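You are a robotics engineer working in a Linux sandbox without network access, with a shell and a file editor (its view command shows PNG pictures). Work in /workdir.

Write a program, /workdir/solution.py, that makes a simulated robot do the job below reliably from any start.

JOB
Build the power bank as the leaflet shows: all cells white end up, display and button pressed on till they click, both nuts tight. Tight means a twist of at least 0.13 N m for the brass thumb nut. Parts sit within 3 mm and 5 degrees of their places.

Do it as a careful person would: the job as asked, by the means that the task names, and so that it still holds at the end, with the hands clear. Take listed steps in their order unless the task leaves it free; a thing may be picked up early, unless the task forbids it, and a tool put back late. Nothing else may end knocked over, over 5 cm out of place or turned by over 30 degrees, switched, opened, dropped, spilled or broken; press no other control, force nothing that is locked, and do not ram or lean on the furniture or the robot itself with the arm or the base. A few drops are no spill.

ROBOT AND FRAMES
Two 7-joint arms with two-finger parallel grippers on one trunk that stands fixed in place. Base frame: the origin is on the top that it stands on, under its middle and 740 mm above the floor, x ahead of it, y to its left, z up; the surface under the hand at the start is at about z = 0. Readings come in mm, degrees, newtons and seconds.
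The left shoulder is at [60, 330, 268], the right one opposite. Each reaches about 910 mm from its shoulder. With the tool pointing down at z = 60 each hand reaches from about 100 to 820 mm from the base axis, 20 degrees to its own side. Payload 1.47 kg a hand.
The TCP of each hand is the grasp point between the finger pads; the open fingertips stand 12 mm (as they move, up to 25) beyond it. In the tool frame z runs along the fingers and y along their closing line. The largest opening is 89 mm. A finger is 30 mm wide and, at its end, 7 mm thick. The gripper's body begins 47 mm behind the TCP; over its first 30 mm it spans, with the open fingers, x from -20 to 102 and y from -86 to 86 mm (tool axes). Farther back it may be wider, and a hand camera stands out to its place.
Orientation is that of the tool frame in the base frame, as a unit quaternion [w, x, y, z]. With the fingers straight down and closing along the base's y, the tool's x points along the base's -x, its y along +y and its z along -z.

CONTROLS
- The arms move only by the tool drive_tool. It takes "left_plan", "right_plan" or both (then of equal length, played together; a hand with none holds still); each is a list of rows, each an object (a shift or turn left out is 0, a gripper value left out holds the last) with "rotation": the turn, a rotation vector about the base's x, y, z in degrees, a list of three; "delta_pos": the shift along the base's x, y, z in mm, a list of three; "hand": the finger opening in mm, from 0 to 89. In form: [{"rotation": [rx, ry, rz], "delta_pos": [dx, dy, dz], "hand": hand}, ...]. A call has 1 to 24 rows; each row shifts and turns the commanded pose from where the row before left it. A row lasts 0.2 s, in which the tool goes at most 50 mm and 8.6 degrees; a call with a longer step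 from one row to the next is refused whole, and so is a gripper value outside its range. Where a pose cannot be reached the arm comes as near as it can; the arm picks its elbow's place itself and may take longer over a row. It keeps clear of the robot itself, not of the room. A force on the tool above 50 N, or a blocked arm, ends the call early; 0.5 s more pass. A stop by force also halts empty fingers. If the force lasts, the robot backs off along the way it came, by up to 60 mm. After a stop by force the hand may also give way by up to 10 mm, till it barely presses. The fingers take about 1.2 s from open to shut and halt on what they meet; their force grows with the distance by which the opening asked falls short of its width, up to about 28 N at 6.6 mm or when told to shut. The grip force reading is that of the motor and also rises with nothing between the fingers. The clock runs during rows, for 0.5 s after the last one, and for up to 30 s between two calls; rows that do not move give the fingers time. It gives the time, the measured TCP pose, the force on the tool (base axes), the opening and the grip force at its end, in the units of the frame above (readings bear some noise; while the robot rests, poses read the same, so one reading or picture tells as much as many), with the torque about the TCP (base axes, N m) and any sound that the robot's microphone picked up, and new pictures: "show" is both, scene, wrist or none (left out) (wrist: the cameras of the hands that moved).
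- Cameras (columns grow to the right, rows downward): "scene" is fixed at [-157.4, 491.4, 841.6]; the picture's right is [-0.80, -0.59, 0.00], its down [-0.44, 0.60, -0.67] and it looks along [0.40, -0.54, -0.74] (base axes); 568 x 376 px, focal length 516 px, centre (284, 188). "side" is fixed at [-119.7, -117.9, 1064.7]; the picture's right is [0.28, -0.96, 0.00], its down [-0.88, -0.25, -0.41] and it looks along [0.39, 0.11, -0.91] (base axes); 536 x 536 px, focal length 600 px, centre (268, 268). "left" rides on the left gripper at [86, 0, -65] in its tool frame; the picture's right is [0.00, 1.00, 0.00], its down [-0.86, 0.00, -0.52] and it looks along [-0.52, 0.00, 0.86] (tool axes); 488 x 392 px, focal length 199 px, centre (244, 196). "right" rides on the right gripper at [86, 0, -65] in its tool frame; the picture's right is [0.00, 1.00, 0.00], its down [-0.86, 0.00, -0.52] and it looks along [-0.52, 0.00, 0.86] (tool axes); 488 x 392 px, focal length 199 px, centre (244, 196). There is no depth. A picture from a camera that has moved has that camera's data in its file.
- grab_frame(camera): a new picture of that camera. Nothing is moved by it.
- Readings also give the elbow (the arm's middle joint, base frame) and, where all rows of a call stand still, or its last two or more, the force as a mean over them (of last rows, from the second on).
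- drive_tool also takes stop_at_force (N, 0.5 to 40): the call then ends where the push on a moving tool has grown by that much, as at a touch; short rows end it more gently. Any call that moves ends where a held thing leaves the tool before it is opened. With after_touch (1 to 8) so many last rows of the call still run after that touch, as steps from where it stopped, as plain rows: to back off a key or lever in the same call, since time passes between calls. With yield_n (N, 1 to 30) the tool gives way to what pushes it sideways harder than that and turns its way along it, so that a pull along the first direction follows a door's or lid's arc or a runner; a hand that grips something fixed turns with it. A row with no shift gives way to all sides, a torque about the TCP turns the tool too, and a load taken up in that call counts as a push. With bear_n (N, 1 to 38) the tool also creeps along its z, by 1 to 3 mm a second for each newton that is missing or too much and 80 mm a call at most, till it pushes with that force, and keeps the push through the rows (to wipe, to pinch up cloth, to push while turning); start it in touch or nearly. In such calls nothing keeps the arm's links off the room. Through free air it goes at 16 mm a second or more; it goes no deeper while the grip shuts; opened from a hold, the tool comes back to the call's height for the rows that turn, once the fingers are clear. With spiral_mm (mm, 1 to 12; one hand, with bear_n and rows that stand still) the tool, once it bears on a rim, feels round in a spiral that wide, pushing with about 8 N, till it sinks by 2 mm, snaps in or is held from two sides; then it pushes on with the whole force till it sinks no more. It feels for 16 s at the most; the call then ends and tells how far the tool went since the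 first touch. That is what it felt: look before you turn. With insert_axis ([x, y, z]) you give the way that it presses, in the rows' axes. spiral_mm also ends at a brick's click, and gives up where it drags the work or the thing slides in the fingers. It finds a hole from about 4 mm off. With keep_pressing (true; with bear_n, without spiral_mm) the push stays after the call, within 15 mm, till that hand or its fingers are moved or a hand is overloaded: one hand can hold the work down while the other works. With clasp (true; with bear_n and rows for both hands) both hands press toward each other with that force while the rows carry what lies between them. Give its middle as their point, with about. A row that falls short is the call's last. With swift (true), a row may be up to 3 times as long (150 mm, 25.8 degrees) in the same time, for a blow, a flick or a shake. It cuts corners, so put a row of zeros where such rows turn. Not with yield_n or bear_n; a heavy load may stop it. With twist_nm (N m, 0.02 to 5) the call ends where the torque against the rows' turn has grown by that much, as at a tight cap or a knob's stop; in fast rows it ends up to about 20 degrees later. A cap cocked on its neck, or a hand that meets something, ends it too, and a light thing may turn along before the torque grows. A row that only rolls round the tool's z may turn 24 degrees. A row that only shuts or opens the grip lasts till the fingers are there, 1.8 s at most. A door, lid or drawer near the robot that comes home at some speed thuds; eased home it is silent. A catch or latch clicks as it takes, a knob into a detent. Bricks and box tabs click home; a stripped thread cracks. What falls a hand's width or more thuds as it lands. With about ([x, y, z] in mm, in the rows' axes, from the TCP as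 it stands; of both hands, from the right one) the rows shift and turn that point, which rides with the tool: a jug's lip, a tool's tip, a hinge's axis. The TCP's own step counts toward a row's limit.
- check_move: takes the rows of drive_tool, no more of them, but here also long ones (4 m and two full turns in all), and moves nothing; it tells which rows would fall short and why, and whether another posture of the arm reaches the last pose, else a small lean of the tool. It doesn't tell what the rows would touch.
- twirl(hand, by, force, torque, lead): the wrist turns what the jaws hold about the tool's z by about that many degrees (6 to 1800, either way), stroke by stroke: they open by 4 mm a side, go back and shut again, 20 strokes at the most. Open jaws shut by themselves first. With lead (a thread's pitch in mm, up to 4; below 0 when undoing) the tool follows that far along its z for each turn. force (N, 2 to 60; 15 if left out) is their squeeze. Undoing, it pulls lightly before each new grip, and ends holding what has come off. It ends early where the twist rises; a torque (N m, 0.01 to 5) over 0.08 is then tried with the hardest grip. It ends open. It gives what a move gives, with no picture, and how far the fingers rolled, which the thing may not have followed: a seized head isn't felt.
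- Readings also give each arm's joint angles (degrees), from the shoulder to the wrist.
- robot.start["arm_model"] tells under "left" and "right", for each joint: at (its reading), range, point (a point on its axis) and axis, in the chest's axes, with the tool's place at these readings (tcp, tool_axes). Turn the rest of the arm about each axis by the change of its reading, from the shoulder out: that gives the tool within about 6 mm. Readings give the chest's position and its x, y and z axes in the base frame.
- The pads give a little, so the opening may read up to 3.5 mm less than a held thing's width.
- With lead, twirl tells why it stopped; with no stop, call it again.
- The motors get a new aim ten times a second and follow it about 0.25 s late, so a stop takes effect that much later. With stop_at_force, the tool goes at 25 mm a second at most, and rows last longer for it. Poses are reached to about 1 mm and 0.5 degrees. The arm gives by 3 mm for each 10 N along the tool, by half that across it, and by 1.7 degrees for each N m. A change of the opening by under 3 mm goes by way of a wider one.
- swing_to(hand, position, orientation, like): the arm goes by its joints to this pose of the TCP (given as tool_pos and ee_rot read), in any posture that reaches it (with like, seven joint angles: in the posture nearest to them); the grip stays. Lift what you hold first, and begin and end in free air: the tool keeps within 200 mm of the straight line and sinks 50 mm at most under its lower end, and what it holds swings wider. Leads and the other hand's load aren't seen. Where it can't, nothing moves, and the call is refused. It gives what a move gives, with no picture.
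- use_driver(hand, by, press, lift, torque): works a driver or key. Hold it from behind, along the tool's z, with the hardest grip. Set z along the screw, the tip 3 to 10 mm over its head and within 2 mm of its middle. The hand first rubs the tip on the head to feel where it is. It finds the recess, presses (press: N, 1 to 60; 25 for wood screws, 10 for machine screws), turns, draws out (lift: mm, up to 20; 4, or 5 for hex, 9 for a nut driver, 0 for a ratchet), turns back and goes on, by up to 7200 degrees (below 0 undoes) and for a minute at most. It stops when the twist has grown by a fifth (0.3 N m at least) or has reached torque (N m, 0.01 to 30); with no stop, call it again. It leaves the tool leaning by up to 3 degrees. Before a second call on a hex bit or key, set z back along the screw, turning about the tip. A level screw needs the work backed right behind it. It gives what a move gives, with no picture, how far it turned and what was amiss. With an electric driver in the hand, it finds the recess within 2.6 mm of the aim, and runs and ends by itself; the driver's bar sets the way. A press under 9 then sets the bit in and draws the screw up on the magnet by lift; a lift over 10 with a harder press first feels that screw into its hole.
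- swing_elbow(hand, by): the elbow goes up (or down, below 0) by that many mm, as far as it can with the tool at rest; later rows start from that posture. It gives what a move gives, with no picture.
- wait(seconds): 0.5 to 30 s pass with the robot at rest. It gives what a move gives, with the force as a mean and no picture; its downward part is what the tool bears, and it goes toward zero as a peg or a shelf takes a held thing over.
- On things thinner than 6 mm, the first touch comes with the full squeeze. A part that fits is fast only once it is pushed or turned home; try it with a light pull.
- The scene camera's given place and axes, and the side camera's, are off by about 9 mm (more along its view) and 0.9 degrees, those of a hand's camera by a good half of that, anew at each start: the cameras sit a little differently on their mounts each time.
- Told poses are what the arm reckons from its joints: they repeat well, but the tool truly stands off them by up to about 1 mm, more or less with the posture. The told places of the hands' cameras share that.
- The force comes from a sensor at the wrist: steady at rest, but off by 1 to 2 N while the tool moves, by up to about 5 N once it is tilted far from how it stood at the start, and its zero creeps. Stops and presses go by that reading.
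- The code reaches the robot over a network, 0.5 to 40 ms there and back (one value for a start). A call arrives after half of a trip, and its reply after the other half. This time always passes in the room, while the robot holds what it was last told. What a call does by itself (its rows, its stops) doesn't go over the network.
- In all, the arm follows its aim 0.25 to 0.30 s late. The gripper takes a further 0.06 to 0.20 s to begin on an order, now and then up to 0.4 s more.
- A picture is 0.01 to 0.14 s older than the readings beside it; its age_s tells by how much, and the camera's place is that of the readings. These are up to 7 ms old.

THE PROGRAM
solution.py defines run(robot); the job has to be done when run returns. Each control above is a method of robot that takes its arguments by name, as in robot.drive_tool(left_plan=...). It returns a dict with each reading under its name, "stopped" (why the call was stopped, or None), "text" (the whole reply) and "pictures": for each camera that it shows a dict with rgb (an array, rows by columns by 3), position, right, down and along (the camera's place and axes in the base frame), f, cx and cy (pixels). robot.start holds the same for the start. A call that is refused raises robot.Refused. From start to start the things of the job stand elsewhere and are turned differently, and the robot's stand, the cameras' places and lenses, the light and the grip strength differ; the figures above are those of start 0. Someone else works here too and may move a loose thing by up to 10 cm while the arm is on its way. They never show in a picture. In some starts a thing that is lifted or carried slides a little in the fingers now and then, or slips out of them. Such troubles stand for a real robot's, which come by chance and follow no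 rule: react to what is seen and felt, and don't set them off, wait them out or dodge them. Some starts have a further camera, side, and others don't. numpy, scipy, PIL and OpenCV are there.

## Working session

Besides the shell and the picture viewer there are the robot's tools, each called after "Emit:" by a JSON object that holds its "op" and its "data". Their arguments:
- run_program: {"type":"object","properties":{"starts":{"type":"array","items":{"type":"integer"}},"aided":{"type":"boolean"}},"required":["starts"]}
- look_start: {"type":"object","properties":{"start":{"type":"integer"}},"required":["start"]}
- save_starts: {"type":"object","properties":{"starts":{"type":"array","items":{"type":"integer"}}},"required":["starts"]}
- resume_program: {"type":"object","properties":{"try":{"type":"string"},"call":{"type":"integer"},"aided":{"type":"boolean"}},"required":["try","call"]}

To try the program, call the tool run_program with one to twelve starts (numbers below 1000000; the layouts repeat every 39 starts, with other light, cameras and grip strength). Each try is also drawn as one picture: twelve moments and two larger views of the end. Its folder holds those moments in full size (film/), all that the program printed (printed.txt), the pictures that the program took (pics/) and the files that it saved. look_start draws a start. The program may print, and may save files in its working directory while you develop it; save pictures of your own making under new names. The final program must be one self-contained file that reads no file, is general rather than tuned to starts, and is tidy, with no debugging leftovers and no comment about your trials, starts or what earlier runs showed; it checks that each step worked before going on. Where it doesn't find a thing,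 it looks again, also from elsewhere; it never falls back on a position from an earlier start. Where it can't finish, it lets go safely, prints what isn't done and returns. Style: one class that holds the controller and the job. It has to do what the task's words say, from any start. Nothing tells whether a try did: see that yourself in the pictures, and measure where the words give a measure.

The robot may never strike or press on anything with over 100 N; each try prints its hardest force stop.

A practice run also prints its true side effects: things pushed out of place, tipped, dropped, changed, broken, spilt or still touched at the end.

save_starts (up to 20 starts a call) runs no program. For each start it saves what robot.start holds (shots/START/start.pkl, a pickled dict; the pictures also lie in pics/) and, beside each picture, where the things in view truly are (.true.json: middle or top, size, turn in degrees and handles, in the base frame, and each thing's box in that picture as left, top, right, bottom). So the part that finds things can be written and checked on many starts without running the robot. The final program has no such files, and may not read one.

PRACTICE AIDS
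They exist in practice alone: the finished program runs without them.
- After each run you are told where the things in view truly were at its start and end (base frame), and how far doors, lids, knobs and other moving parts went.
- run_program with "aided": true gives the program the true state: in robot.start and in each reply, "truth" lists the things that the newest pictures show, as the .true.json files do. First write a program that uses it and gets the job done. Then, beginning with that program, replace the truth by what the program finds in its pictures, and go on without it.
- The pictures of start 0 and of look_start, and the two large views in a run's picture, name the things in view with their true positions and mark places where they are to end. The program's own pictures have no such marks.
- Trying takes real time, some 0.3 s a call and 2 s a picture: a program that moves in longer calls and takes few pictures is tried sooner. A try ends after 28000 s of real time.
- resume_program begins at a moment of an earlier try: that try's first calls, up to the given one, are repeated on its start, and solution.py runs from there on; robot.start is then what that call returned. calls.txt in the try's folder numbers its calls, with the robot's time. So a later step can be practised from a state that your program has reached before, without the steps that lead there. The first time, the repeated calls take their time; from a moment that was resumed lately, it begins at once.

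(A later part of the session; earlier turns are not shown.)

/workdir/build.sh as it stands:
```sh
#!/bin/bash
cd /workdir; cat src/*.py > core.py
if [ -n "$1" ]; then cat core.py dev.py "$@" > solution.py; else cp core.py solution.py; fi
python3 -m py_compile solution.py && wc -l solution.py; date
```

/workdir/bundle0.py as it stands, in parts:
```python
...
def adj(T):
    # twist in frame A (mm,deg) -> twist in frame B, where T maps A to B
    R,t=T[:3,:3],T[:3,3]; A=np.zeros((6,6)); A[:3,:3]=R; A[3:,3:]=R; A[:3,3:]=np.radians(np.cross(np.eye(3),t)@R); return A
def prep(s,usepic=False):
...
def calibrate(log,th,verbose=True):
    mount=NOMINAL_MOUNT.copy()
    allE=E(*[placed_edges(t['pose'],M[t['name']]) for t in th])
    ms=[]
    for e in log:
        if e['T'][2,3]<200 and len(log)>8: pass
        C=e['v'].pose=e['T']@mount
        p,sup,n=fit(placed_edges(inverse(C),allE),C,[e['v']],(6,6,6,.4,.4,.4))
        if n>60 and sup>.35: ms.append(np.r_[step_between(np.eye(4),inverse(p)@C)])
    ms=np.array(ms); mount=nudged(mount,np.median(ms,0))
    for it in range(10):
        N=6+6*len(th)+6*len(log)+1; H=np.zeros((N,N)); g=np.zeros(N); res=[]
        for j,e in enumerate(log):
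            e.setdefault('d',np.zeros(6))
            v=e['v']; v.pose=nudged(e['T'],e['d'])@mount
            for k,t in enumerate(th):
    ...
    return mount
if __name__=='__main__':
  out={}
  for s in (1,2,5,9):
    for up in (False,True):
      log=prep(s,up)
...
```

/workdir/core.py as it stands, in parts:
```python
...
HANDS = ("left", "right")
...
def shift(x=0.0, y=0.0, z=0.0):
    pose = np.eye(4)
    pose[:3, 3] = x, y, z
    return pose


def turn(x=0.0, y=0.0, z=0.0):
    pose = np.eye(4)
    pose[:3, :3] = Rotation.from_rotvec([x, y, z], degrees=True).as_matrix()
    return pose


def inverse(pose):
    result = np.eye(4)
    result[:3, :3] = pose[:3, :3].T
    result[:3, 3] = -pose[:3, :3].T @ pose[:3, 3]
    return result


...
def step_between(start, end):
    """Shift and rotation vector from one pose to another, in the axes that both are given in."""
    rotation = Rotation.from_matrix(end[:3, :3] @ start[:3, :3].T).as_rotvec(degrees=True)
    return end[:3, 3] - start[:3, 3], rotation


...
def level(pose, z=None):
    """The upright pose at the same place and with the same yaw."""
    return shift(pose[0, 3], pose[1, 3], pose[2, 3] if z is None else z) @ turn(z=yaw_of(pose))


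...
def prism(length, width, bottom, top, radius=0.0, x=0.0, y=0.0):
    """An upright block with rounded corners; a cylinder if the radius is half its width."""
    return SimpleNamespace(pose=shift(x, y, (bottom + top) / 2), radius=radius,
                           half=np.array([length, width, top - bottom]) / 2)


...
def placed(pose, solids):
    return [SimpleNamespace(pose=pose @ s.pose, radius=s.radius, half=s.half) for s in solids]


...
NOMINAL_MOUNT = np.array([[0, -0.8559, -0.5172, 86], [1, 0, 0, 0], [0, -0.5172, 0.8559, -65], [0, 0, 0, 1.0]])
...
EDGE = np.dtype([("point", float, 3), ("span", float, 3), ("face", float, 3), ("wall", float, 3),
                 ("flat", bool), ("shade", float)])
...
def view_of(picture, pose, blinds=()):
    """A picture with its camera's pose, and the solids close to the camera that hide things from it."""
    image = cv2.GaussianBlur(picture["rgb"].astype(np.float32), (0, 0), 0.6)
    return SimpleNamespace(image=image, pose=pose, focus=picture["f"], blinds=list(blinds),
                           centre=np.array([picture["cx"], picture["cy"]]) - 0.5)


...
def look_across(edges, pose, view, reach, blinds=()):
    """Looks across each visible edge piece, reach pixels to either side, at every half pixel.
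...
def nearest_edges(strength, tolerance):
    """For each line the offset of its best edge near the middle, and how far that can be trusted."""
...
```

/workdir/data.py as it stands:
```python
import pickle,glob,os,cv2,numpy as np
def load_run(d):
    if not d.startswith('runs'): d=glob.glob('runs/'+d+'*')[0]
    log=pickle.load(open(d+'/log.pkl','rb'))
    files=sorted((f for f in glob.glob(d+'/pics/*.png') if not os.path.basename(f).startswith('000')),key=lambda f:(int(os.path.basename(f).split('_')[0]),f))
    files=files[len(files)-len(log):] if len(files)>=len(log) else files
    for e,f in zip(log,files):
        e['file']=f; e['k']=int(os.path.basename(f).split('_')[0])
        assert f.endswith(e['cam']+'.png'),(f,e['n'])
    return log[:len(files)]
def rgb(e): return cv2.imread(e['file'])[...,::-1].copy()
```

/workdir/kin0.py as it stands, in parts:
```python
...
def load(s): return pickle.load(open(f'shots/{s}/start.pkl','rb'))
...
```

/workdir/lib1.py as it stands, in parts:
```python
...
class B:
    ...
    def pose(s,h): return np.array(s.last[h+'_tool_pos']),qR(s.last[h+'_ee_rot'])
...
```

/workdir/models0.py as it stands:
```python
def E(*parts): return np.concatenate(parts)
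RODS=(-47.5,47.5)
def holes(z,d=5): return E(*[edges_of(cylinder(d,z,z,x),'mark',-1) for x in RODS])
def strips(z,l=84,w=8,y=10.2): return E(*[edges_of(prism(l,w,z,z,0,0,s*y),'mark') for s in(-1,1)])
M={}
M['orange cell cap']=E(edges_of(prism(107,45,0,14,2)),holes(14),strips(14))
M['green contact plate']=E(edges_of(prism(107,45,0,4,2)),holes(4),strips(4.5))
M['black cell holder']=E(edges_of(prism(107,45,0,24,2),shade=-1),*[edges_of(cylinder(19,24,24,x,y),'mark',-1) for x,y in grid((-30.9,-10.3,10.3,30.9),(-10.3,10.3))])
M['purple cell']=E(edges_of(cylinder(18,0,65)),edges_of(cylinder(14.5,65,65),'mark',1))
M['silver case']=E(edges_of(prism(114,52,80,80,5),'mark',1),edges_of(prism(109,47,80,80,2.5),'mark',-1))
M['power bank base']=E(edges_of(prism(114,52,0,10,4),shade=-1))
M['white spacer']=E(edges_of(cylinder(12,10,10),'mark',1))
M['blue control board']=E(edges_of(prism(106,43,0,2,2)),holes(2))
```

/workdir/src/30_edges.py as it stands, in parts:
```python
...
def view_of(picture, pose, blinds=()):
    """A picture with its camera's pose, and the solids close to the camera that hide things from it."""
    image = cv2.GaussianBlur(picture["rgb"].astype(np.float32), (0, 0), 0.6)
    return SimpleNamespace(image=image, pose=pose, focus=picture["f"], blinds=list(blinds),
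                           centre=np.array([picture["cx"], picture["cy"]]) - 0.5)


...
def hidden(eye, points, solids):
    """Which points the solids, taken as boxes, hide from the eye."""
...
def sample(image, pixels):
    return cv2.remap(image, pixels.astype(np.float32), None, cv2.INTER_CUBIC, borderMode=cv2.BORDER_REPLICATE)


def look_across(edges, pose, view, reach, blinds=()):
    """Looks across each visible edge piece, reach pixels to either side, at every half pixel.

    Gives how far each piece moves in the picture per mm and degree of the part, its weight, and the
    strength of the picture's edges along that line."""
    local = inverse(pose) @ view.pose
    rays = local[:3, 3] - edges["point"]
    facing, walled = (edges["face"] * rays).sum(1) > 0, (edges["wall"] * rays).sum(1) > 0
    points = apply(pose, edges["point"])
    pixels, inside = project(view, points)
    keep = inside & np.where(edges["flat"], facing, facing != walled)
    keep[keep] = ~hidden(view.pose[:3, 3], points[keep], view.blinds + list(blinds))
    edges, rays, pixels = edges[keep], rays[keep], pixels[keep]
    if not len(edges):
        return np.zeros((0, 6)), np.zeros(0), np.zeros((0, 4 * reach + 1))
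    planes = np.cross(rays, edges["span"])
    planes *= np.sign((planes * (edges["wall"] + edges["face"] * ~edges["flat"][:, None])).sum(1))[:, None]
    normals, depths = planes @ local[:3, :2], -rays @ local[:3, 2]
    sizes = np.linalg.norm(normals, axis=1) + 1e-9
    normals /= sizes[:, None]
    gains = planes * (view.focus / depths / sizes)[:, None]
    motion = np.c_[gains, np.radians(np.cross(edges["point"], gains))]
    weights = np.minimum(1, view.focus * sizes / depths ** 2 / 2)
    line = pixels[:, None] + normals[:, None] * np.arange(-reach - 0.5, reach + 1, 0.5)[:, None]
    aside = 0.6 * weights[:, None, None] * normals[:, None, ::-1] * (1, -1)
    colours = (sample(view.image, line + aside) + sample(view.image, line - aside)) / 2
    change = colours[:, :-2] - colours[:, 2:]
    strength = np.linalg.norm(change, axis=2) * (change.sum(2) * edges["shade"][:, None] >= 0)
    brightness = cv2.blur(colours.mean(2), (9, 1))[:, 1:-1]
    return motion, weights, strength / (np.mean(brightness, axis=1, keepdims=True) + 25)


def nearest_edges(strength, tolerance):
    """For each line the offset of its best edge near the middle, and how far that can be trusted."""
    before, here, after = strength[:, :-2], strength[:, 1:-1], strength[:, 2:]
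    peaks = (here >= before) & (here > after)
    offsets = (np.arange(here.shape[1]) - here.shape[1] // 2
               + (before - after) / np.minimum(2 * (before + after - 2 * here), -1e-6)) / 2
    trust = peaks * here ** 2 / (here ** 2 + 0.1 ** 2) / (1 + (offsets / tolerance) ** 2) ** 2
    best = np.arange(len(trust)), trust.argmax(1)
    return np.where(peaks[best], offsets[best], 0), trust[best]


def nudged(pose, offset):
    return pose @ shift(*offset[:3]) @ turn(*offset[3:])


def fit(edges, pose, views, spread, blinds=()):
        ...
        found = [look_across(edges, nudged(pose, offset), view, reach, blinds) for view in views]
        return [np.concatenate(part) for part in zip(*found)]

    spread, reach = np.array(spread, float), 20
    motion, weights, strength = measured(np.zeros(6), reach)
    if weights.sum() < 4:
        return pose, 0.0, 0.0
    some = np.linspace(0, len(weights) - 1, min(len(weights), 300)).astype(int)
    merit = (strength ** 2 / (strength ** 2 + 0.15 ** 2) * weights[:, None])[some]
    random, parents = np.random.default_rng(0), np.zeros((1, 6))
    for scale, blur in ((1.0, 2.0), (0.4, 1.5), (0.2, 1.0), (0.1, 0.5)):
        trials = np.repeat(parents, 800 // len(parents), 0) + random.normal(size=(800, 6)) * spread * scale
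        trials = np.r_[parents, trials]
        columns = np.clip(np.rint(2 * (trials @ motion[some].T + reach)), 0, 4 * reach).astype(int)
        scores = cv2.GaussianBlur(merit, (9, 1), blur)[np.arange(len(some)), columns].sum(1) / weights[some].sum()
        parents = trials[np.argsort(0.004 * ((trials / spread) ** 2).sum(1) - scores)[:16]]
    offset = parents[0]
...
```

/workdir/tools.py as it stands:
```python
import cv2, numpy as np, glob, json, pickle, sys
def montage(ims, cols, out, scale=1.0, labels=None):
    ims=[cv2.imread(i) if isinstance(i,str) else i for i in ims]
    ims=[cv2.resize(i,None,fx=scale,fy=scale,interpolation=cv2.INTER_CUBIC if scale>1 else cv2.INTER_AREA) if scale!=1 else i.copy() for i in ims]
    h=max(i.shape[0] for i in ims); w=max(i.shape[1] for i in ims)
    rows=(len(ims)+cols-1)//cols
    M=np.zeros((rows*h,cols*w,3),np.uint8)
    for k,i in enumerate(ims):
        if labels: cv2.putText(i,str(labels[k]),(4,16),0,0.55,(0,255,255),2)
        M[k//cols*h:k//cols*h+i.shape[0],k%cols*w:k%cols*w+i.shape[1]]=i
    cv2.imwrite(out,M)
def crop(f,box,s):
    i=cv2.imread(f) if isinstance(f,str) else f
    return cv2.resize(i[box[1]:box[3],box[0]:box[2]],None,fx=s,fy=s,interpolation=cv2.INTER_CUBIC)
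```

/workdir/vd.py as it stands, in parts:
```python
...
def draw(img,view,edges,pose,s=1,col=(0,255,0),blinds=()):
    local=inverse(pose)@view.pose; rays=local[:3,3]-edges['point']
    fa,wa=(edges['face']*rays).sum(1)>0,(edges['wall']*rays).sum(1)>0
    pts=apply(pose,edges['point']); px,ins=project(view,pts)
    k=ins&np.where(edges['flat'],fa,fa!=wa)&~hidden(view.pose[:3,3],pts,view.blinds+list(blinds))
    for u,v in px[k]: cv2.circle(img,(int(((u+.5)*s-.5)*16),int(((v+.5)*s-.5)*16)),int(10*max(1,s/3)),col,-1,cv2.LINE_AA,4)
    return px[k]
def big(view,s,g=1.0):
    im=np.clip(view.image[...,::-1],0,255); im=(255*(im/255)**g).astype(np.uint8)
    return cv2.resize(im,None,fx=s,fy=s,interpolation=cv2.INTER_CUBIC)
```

```bash
cd /workdir && cat > fing.py <<'E'
exec(open('vd.py').read())
cal=pickle.load(open('calib0.pkl','rb'))
def line(a,b,out):
    a,b=np.array(a,float),np.array(b,float); n=int(np.linalg.norm(b-a)/1.0)
    return np.array([(a+(b-a)*(k+.5)/n,(b-a)/n,(1,0,-1),out,True,-1) for k in range(n)],EDGE)
i=44.4;t=12.6
def lines(s): return dict(far=line((-15,s*i,t-33),(-15,s*i,t-5),(0,-s,0)),padtip=line((-11,s*i,t-.5),(11,s*i,t-.5),(0,-s,0)),tip=line((16,s*(i+2.5),t),(16,s*(i+6.5),t),(0,0,1)),outer=line((16,s*(i+7),t-13),(16,s*(i+7),t-1),(0,s,0)))
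ims=[]
for (s,h),c in cal.items():
    im=np.median([cv2.imread(v['file']) for v in c['views']],0)[...,::-1]
    v=view_of(dict(c['views'][0]['pic'],rgb=im),c['mount'])
    row=[]
    for name in lines(1):
        for sg in(1,-1):
            J,w,S=look_across(lines(sg)[name],np.eye(4),v,6); r,tr=nearest_edges(S,4)
            row.append(np.median(r) if len(r) else np.nan)
    print(s,h.ljust(5),c['mount'][:3,3],np.array(row))
    b=big(v,3,.6)
    for sg in(1,-1):
        for e in lines(sg).values(): draw(b,v,e,np.eye(4),3)
    ims.append(b[205*3:370*3,80*3:410*3])
montage(ims,2,'v/a.png',0.95)
E
python3 fing.py
```

```text
1 left  [ 81.71  -0.66 -61.12] [-0.82 -0.08 -2.95 -2.5  -5.57 -1.07  0.12 -0.67]
1 right [ 86.2   -3.93 -72.74] [-0.83 -0.56 -2.21 -1.75 -4.43 -4.34  0.11 -0.  ]
2 left  [ 91.91   4.01 -66.72] [-0.98 -1.52 -3.32 -3.9   2.29 -5.64  0.6   0.84]
2 right [ 80.87  -0.2  -56.19] [-0.67 -0.69 -2.65 -2.51 -5.57 -5.47 -0.02  0.11]
5 left  [ 78.64  -2.68 -53.53] [-0.89 -1.47 -4.15  2.2  -0.53  1.76  0.47  0.84]
5 right [ 88.96   0.77 -61.39] [-0.99 -0.66 -2.82 -2.59  1.97 -5.63 -0.35 -0.49]
9 left  [ 92.93  -4.4  -75.71] [-0.68 -0.52 -1.42 -1.44 -3.57 -1.66  0.19  0.2 ]
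9 right [ 93.75   1.49 -73.51] [-0.76 -0.49 -1.7  -1.57 -3.81 -4.03  0.1  -0.01]
```

View /workdir/v/a.png

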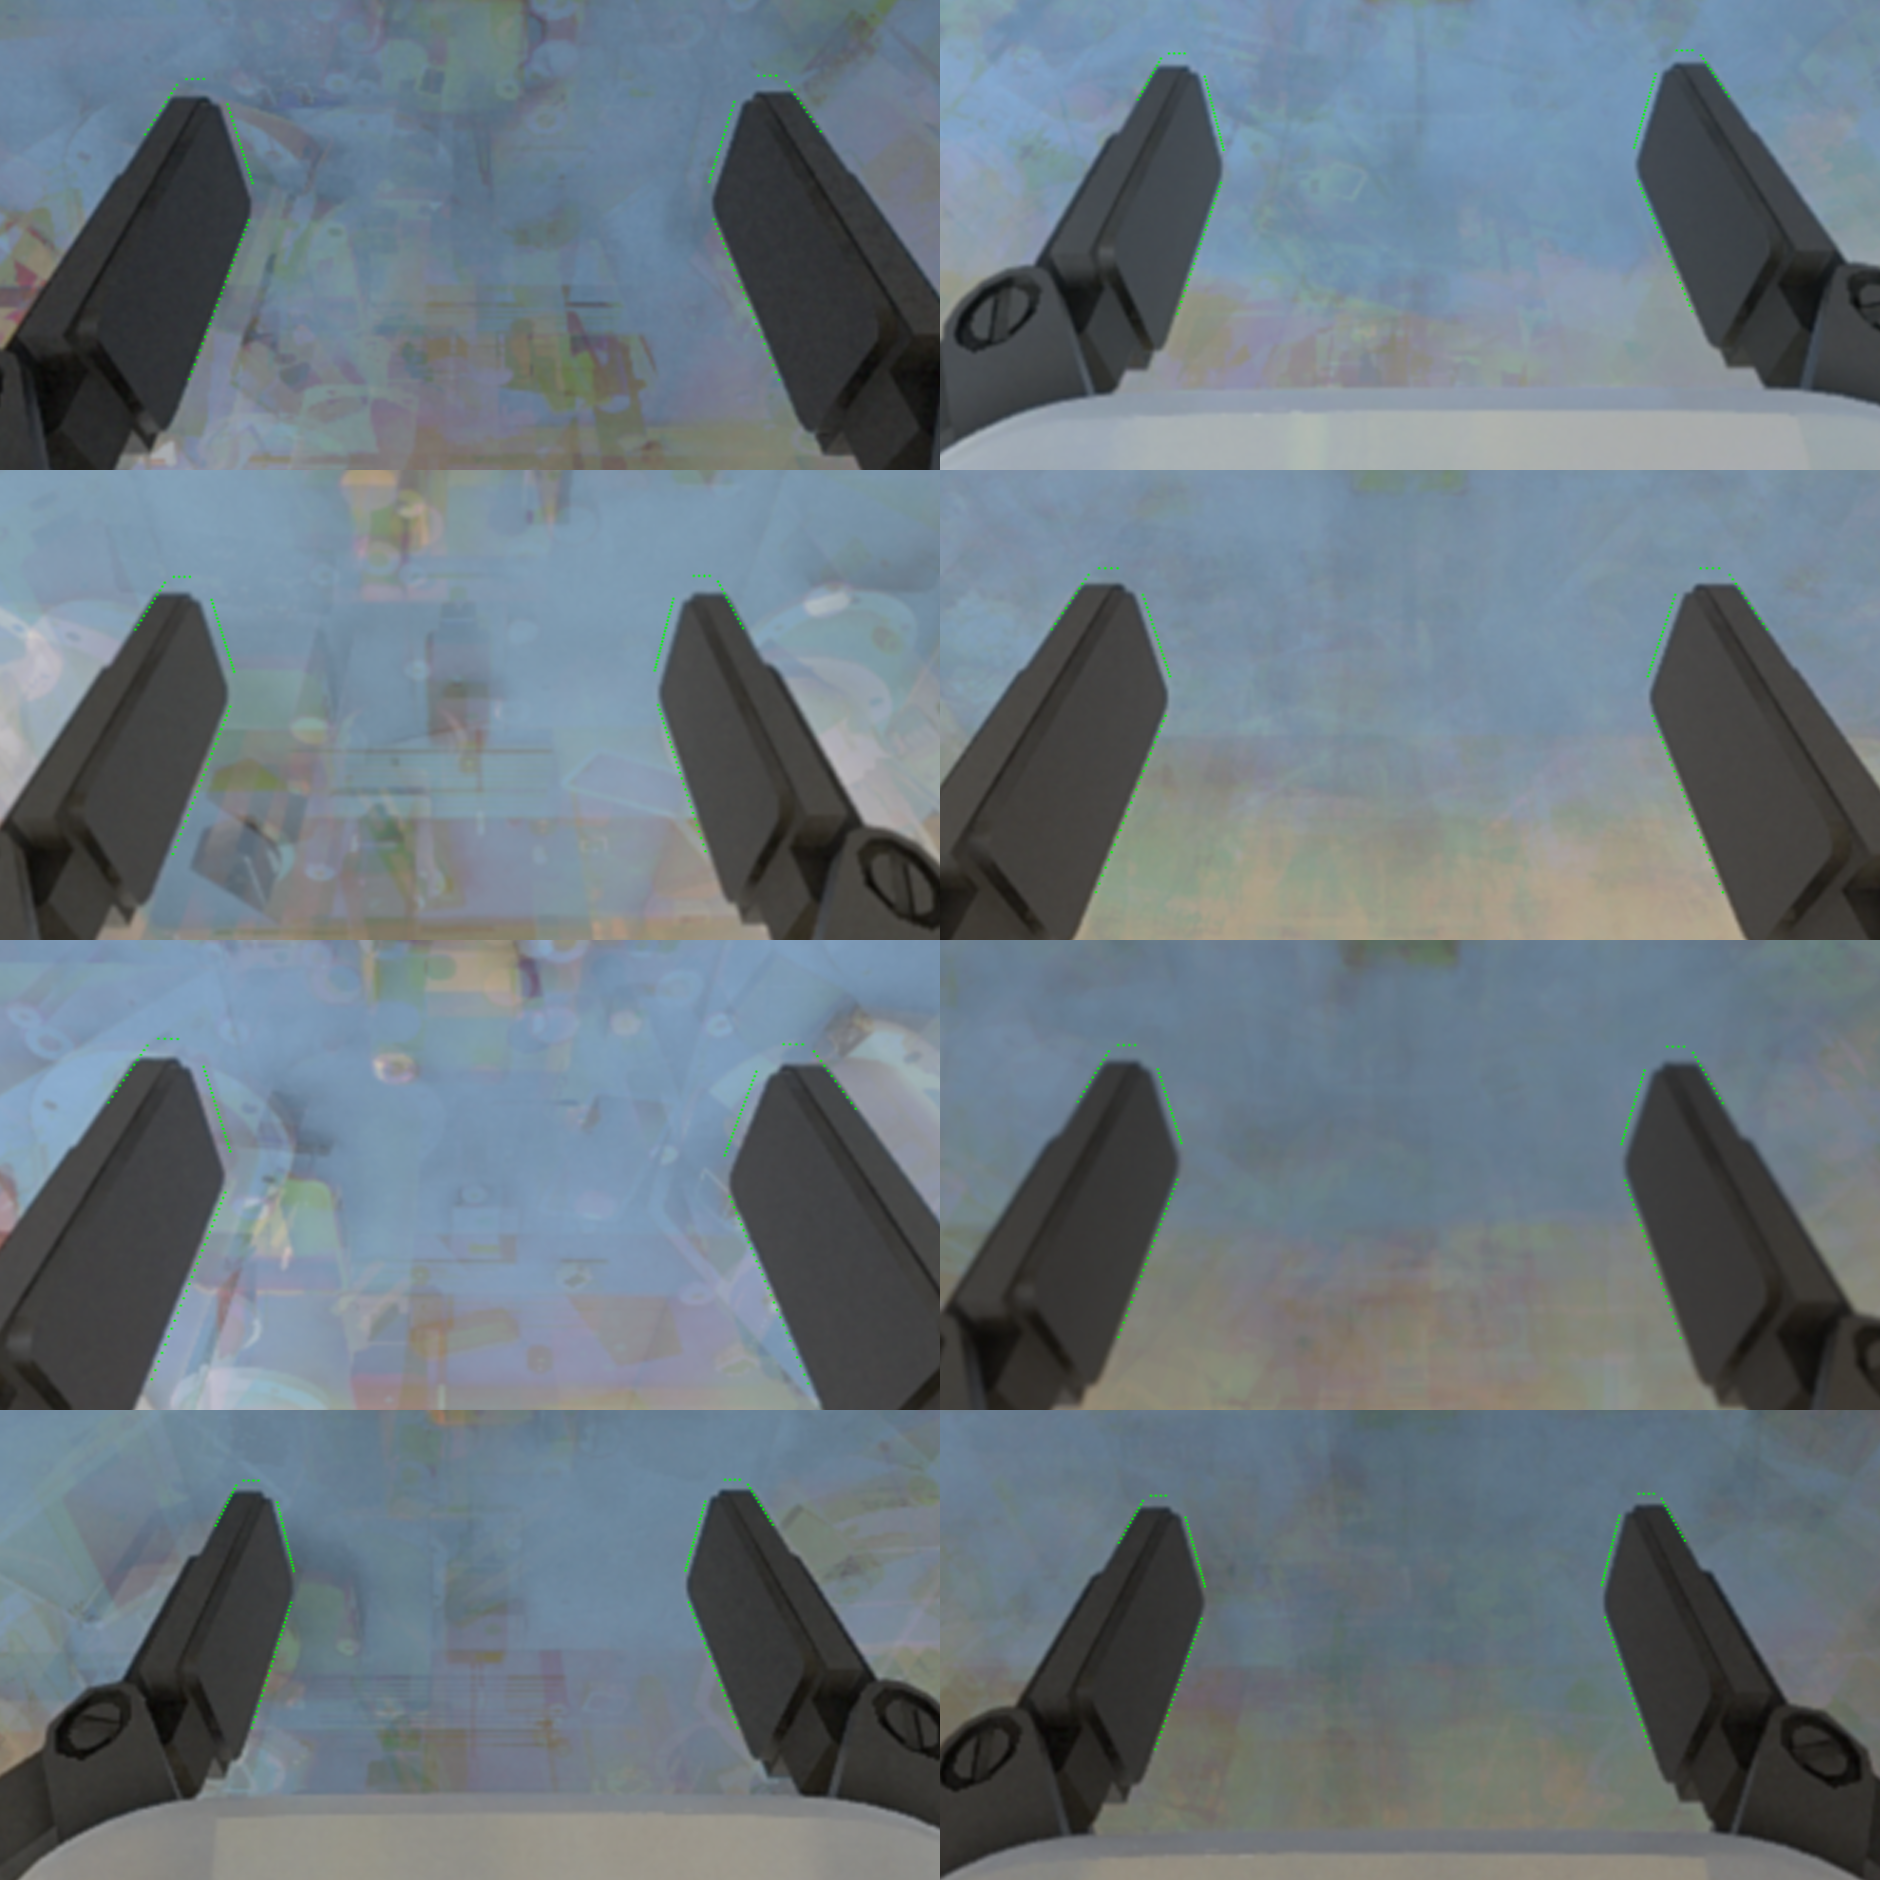

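```bash
cd /workdir && cat > bundle1.py <<'E'
exec(open('bundle0.py').read().split("if __name__")[0])
src=open('src/30_edges.py').read()
a=src.index('def look_across'); b=src.index('def nearest_edges')
s2=src[a:b].replace('def look_across','def look2').replace("return np.zeros((0, 6)), np.zeros(0), np.zeros((0, 4 * reach + 1))","return np.zeros((0, 6)), np.zeros(0), np.zeros((0, 4 * reach + 1)),None")
s2=s2.replace("+ 25)\n","+ 25),np.c_[((pixels-view.centre)*normals).sum(1)/100,((pixels-view.centre)*normals).sum(1)*((pixels-view.centre)**2).sum(1)/view.focus**2/100,normals,(colours[:,2*reach-2].mean(1)-colours[:,2*reach+4].mean(1))/(colours[:,2*reach-2].mean(1)+colours[:,2*reach+4].mean(1)+10)]\n")
exec(s2)
def project(view, points):
    seen = (points - view.pose[:3, 3]) @ view.pose[:3, :3]
    p=seen[..., :2] / np.maximum(seen[..., 2:], 1); p=p*(1+view.k1*np.minimum((p*p).sum(-1,keepdims=True),3))
    pixels = view.centre + view.focus * p
    inside = (pixels > 2).all(-1) & (pixels < np.array(view.image.shape[1::-1]) - 3).all(-1)
    return pixels, inside & (seen[..., 2] > 20)
cal=pickle.load(open('calib0.pkl','rb'))
for s in (1,2,5,9):
  log=prep(s)
  for h in HANDS:
   for free in ((1e-3,1e-3,1e-3,1e-3,1),(3,3,3,3,1)):
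    L=[e for e in log if e['cam']==h]; th=[dict(t) for t in cal[s,h]['th']]; mount=cal[s,h]['mount'].copy(); X=np.zeros(5)
    for e,v in zip(L,cal[s,h]['views']): e['d']=v['d'].copy()
    for it in range(6):
        N=6+6*len(th)+6*len(L)+5; H=np.zeros((N,N)); g=np.zeros(N); res=[]
        for j,e in enumerate(L):
            v=e['v']; v.pose=nudged(e['T'],e['d'])@mount; v.focus=199.4*(1+X[0]/100); v.k1=X[1]/100; v.centre=np.array([243.5,195.5])+X[2:4]
            for k,t in enumerate(th):
                J,w,S,ex=look2(M[t['name']],t['pose'],v,4)
                if w.sum()<6: continue
                r,tr=nearest_edges(S,1.0); w=w*tr; r=r-ex[:,4]*X[4]
                A=np.zeros((len(J),N)); A[:,:6]=-J@adj(inverse(t['pose'])@v.pose); A[:,6+6*k:12+6*k]=J; A[:,-5:]=ex
                A[:,6+6*len(th)+6*j:][:,:6]=-J@adj(inverse(t['pose'])@e['T'])
                H+=(A.T*w)@A; g+=(A.T*w)@r; res.append((w.sum(),(w*r*r).sum()))
        sp=np.r_[[8,8,8,1,1,1],np.tile([5,5,.05,.02,.02,5],len(th)),np.tile([.3,.3,.3,.04,.04,.04],len(L)),free]
        cur=np.r_[np.zeros(6+6*len(th)),np.concatenate([e['d'] for e in L]),X]
        d=np.linalg.solve(H+np.diag(sp**-2.),g-cur/sp**2); X+=d[-5:]
        mount=nudged(mount,d[:6])
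        for k,t in enumerate(th): t['pose']=level(nudged(t['pose'],d[6+6*k:12+6*k]),0)
        for j,e in enumerate(L): e['d']=e['d']+d[6+6*len(th)+6*j:][:6]
    res=np.array(res); print(s,h,len(L),' rms %.3f'%np.sqrt(res[:,1].sum()/res[:,0].sum()),*step_between(NOMINAL_MOUNT,mount),'f% k1% cx cy bias',X)
E
export OMP_NUM_THREADS=1 OPENBLAS_NUM_THREADS=1; time python3 bundle1.py
```

```text
1 left 9  rms 0.346 [-4.3  -0.64  3.96] [ 0.4  -0.3   0.78] f% k1% cx cy bias [ 0.   -0.   -0.    0.    0.08]
1 left 9  rms 0.344 [-4.14 -0.65  3.49] [ 0.39 -0.41  0.78] f% k1% cx cy bias [ 0.29 -0.14 -0.01  0.52  0.09]
1 right 19  rms 0.321 [ 0.1  -3.94 -7.65] [-0.03 -0.5   0.42] f% k1% cx cy bias [0.   0.   0.   0.   0.31]
1 right 19  rms 0.320 [ 0.22 -3.93 -8.22] [-0.03 -0.58  0.42] f% k1% cx cy bias [ 0.16  0.08 -0.01  0.48  0.31]
2 left 6  rms 0.356 [ 5.84  4.01 -1.68] [-0.32  0.48 -0.16] f% k1% cx cy bias [-0.   -0.    0.    0.    0.09]
2 left 6  rms 0.353 [ 5.36  4.18 -0.96] [-0.29  0.41 -0.14] f% k1% cx cy bias [-0.14 -0.37 -0.    0.34  0.03]
2 right 26  rms 0.324 [-5.2  -0.24  8.87] [0.02 0.12 0.03] f% k1% cx cy bias [ 0.   -0.    0.    0.    0.29]
2 right 26  rms 0.320 [-4.9  -0.26  8.13] [ 0.02 -0.01  0.03] f% k1% cx cy bias [ 0.39 -0.05 -0.02  0.6   0.28]
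5 left 6  rms 0.326 [-7.36 -2.72 11.57] [ 0.1   0.29 -0.58] f% k1% cx cy bias [ 0.  0.  0.  0. -0.]
5 left 6  rms 0.326 [-7.25 -2.71 11.35] [ 0.08  0.29 -0.6 ] f% k1% cx cy bias [0.08 0.06 0.09 0.03 0.01]
5 right 22  rms 0.392 [2.89 0.79 3.86] [-0.02 -0.44 -0.21] f% k1% cx cy bias [0.   0.   0.   0.   0.76]
5 right 22  rms 0.388 [3.44 0.95 2.5 ] [-0.03 -0.71 -0.22] f% k1% cx cy bias [0.62 0.02 0.22 1.24 0.77]
9 left 8  rms 0.318 [  6.93  -4.4  -10.71] [ 0.12 -0.35  0.23] f% k1% cx cy bias [ 0.    0.    0.    0.   -0.02]
9 left 8  rms 0.317 [  7.31  -4.31 -11.39] [ 0.08 -0.47  0.21] f% k1% cx cy bias [ 0.29  0.09  0.23  0.44 -0.02]
9 right 20  rms 0.316 [ 7.69  1.49 -8.41] [0.01 0.05 0.3 ] f% k1% cx cy bias [ 0.   -0.   -0.    0.    0.25]
9 right 20  rms 0.313 [ 7.94  1.4  -9.02] [ 0.03 -0.09  0.31] f% k1% cx cy bias [ 0.31 -0.06 -0.16  0.6   0.25]
real	0m19.646s
user	0m19.449s
sys	0m0.164s
```

```bash
cd /workdir && export OMP_NUM_THREADS=1 OPENBLAS_NUM_THREADS=1; sed -e 's/for free in .*/for free,gam in (((1e-3,1e-3,1e-3,1e-3,1),1.6),((1e-3,1e-3,1e-3,1e-3,1),2.2)):/' -e "s/^    for it in range(6):/    for e in L: e['v'].image=cv2.GaussianBlur((110*(rgb(e)\/110.)**gam).astype(np.float32),(0,0),.6)\n    for it in range(5):/" bundle1.py > bundle2.py; python3 bundle2.py | cut -c1-140
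sed -i 's/^i=44.4;t=12.6/i=44.4;t=9.9/; s/line((-15,s\*i,t-33),(-15,s\*i,t-5)/line((-14,s*i,t-33),(-14,s*i,t-5)/' fing.py; python3 fing.py
```

```text
1 left 9  rms 0.344 [-4.33 -0.67  3.98] [ 0.39 -0.29  0.78] f% k1% cx cy bias [ 0.   -0.    0.    0.   -0.04]
1 left 9  rms 0.344 [-4.35 -0.68  4.02] [ 0.39 -0.29  0.78] f% k1% cx cy bias [ 0.   -0.    0.    0.   -0.11]
1 right 19  rms 0.316 [ 0.09 -3.94 -7.65] [-0.03 -0.5   0.42] f% k1% cx cy bias [ 0.    0.   -0.    0.    0.12]
1 right 19  rms 0.316 [ 0.07 -3.94 -7.66] [-0.04 -0.49  0.43] f% k1% cx cy bias [0.   0.   0.   0.   0.03]
2 left 6  rms 0.352 [ 5.71  4.06 -1.45] [-0.3   0.5  -0.16] f% k1% cx cy bias [-0.   -0.    0.    0.   -0.09]
2 left 6  rms 0.352 [ 5.6   4.12 -1.3 ] [-0.29  0.51 -0.16] f% k1% cx cy bias [-0.   -0.    0.    0.   -0.18]
2 right 26  rms 0.319 [-5.21 -0.24  8.9 ] [0.02 0.12 0.03] f% k1% cx cy bias [ 0.   -0.   -0.    0.    0.12]
2 right 26  rms 0.320 [-5.22 -0.24  8.92] [0.02 0.12 0.03] f% k1% cx cy bias [ 0.   -0.   -0.    0.    0.03]
5 left 6  rms 0.324 [-7.42 -2.72 11.62] [ 0.1   0.31 -0.59] f% k1% cx cy bias [ 0.   0.   0.   0.  -0.1]
5 left 6  rms 0.325 [-7.48 -2.71 11.72] [ 0.1   0.31 -0.58] f% k1% cx cy bias [ 0.    0.   -0.    0.   -0.15]
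5 right 22  rms 0.359 [2.94 0.81 3.93] [-0.02 -0.45 -0.2 ] f% k1% cx cy bias [0.   0.   0.   0.   0.32]
5 right 22  rms 0.344 [2.97 0.81 3.96] [-0.02 -0.46 -0.2 ] f% k1% cx cy bias [0.   0.   0.   0.   0.07]
9 left 8  rms 0.315 [  6.93  -4.39 -10.64] [ 0.12 -0.36  0.23] f% k1% cx cy bias [ 0.   0.   0.   0.  -0.1]
9 left 8  rms 0.315 [  6.95  -4.38 -10.59] [ 0.12 -0.37  0.23] f% k1% cx cy bias [ 0.    0.    0.    0.   -0.14]
9 right 20  rms 0.313 [ 7.7   1.49 -8.36] [0.01 0.05 0.3 ] f% k1% cx cy bias [ 0.   -0.   -0.    0.    0.09]
9 right 20  rms 0.315 [ 7.7   1.5  -8.33] [0.01 0.05 0.3 ] f% k1% cx cy bias [ 0. -0. -0.  0. -0.]
1 left  [ 81.71  -0.66 -61.12] [ 0.07  0.79  0.24  0.4  -1.67 -2.45  0.13 -0.63]
1 right [ 86.2   -3.93 -72.74] [-0.01  0.11  0.37  0.48 -1.18 -1.08  0.14  0.  ]
2 left  [ 91.91   4.01 -66.72] [-0.29 -0.72 -0.9  -1.06 -2.41 -2.    0.64  0.92]
2 right [ 80.87  -0.2  -56.19] [ 0.27  0.22  0.81  0.85 -1.41 -1.3   0.03  0.16]
5 left  [ 78.64  -2.68 -53.53] [ 0.16 -0.51 -0.45 -0.89 -2.73 -2.25  0.52  0.91]
5 right [ 88.96   0.77 -61.39] [-0.22  0.15  0.06  0.39 -1.92 -1.65 -0.26 -0.45]
9 left  [ 92.93  -4.4  -75.71] [ 0.04  0.07  0.96  0.57 -0.41 -0.51  0.22  0.2 ]
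9 right [ 93.75   1.49 -73.51] [-0.08  0.22  0.52  0.78 -0.48 -0.72  0.14  0.02]
```

```bash
cd /workdir && export OMP_NUM_THREADS=1 OPENBLAS_NUM_THREADS=1; python3 - <<'E'
s=open('src/30_edges.py').read()
s=s.replace('''    image = cv2.GaussianBlur(picture["rgb"].astype(np.float32), (0, 0), 0.6)
''','''    image = cv2.GaussianBlur((picture["rgb"].astype(np.float32) / 255) ** 2.2, (0, 0), 0.6)
''')
s=s.replace('''    brightness = cv2.blur(colours.mean(2), (9, 1))[:, 1:-1]
    return motion, weights, strength / (np.mean(brightness, axis=1, keepdims=True) + 25)
''','''    brightness = cv2.dilate(np.linalg.norm(colours, axis=2), np.ones((1, 13)))[:, 1:-1]
    return motion, weights, strength / (brightness + 0.015)
''')
s=s.replace("here ** 2 + 0.1 ** 2","here ** 2 + 0.07 ** 2").replace("strength ** 2 + 0.15 ** 2","strength ** 2 + 0.1 ** 2")
open('src/30_edges.py','w').write(s)
s=open('vd.py').read()
s=s.replace("im=np.clip(view.image[...,::-1],0,255); im=(255*(im/255)**g).astype(np.uint8)","im=np.clip(view.image[...,::-1],0,1); im=(255*im**(g/2.2)).astype(np.uint8)")
open('vd.py','w').write(s)
s=open('bundle0.py').read().replace("(False,True)","(False,)").replace("(6,6,6,.4,.4,.4)","(6,6,8,.4,.4,.4)")
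open('bundle0.py','w').write(s)
E
./build.sh; python3 bundle0.py; sed -i 's/line((-11,s\*i,t-.5),(11,s\*i,t-.5)/line((-11,s*i,t-.2),(11,s*i,t-.2)/; s/line((16,s\*(i+2.5),t),(16,s\*(i+6.5),t)/line((15.2,s*(i+2.5),t),(15.2,s*(i+6.5),t)/' fing.py; python3 fing.py
cat > ortho.py <<'E'
exec(open('vd.py').read())
cal=pickle.load(open('calib0.pkl','rb'))
def views_of(s,sharp=True):
    out=[]
    for h in HANDS:
        c=cal[s,h]
        for e in c['views']:
            bl=placed(e['T'],[prism(36,50,-60,14,0,0,y) for y in(-68,68)]+[prism(50,120,-160,-46)])
            v=view_of(dict(e['pic'],rgb=rgb(e)),nudged(e['T'],e['d'])@c['mount'],bl); v.raw=rgb(e); v.hand=h; v.tag=e['tag']; v.tool=e['T']; out.append(v)
    return out
def rect(v,pose,L,W,z,ppm):
    xs=(np.arange(int(L*ppm))+.5)/ppm-L/2; ys=W/2-(np.arange(int(W*ppm))+.5)/ppm
    P=np.stack([*np.meshgrid(xs,ys),np.full((len(ys),len(xs)),z)],-1)@pose[:3,:3].T+pose[:3,3]
    px,ins=project(v,P); ins&=~hidden(v.pose[:3,3],P,v.blinds)
    return sample(v.raw,px),ins
def quality(v,p):
    d=p-v.pose[:3,3]; z=d@v.pose[:3,2]
    return (199/max(z,1))**2*(-d[2]/max(z,1)) if z>20 else 0
if __name__=='__main__':
  ims=[]
  for s in (1,2,5,9):
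    V=views_of(s); C=shift(280,-150,0)@turn(z=-90); best=0;im=0
    xs=np.arange(1100)+.5-550; ys=325-np.arange(650)-.5
    P=np.stack([*np.meshgrid(xs,ys),np.full((650,1100),6.)],-1)@C[:3,:3].T+C[:3,3]
    for v in V:
        a,ins=rect(v,C,1100,650,6,1); d=P-v.pose[:3,3]; q=ins*(-d[...,2]/np.linalg.norm(d,axis=-1))**2/np.linalg.norm(d,axis=-1)
        im=np.where((q>best)[...,None],a,im); best=np.maximum(best,q)
    im=np.ascontiguousarray(im[...,::-1].astype(np.uint8))
    for x in range(0,601,100): cv2.putText(im,str(x),(0,325-(x-280)),0,.4,(0,255,255))
    for y in range(-600,400,100): cv2.putText(im,'|'+str(y),(550-(y+150),640),0,.4,(0,255,255))
    ims.append(im)
  montage(ims,2,'v/a.png',.9)
E
python3 ortho.py
```

```text
610 solution.py
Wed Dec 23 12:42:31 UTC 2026
1 False left 9 rms 0.36 mount [-4.37 -0.65  4.09] [ 0.4  -0.3   0.78] view sd [0.16 0.21 0.24 0.02 0.02 0.01]
      obj-truth [-0.73  0.98]
1 False right 19 rms 0.32 mount [ 0.06 -3.94 -7.62] [-0.03 -0.5   0.43] view sd [0.14 0.15 0.16 0.02 0.01 0.02]
      obj-truth [-0.21  0.22]
2 False left 6 rms 0.37 mount [ 5.42  4.15 -1.1 ] [-0.28  0.52 -0.16] view sd [0.21 0.12 0.13 0.01 0.01 0.01]
      obj-truth [ 0.05 -0.12]
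2 False right 26 rms 0.33 mount [-5.2  -0.23  8.95] [0.02 0.12 0.02] view sd [0.18 0.19 0.14 0.02 0.01 0.02]
      obj-truth [-0.23  0.56]
5 False left 6 rms 0.35 mount [-7.56 -2.74 11.99] [ 0.09  0.31 -0.58] view sd [0.13 0.24 0.15 0.01 0.02 0.02]
      obj-truth [-0.23 -0.08]
5 False right 22 rms 0.35 mount [2.97 0.83 3.93] [-0.01 -0.45 -0.2 ] view sd [0.26 0.31 0.2  0.04 0.03 0.03]
      obj-truth [-0.17  0.41]
9 False left 8 rms 0.33 mount [  6.92  -4.37 -10.52] [ 0.12 -0.38  0.23] view sd [0.07 0.09 0.16 0.01 0.01 0.01]
      obj-truth [ 0.39 -0.02]
9 False right 20 rms 0.32 mount [ 7.68  1.47 -8.29] [0.01 0.05 0.29] view sd [0.17 0.15 0.15 0.01 0.01 0.01]
      obj-truth [0.19 0.25]
1 left  [ 81.63  -0.65 -60.91] [ 0.33  0.93  0.23  0.36 -0.24 -0.96  0.08 -0.63]
1 right [ 86.06  -3.94 -72.62] [0.22 0.38 0.35 0.46 0.04 0.14 0.15 0.  ]
2 left  [ 91.42   4.15 -66.1 ] [ 0.03 -0.01 -0.46 -0.35 -0.73 -0.39  0.57  0.44]
2 right [ 80.8   -0.23 -56.05] [0.47 0.36 0.71 0.75 0.06 0.23 0.01 0.21]
5 left  [ 78.44  -2.74 -53.01] [ 0.63 -0.29  0.07 -0.53 -0.53 -0.19  0.27  0.83]
5 right [ 88.97   0.83 -61.07] [ 0.12  0.56  0.36  0.81  0.12  0.28  0.15 -0.13]
9 left  [ 92.92  -4.37 -75.52] [0.11 0.16 0.88 0.53 0.8  0.91 0.29 0.21]
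9 right [ 93.68   1.47 -73.29] [0.05 0.37 0.57 0.79 0.87 0.54 0.22 0.08]
```

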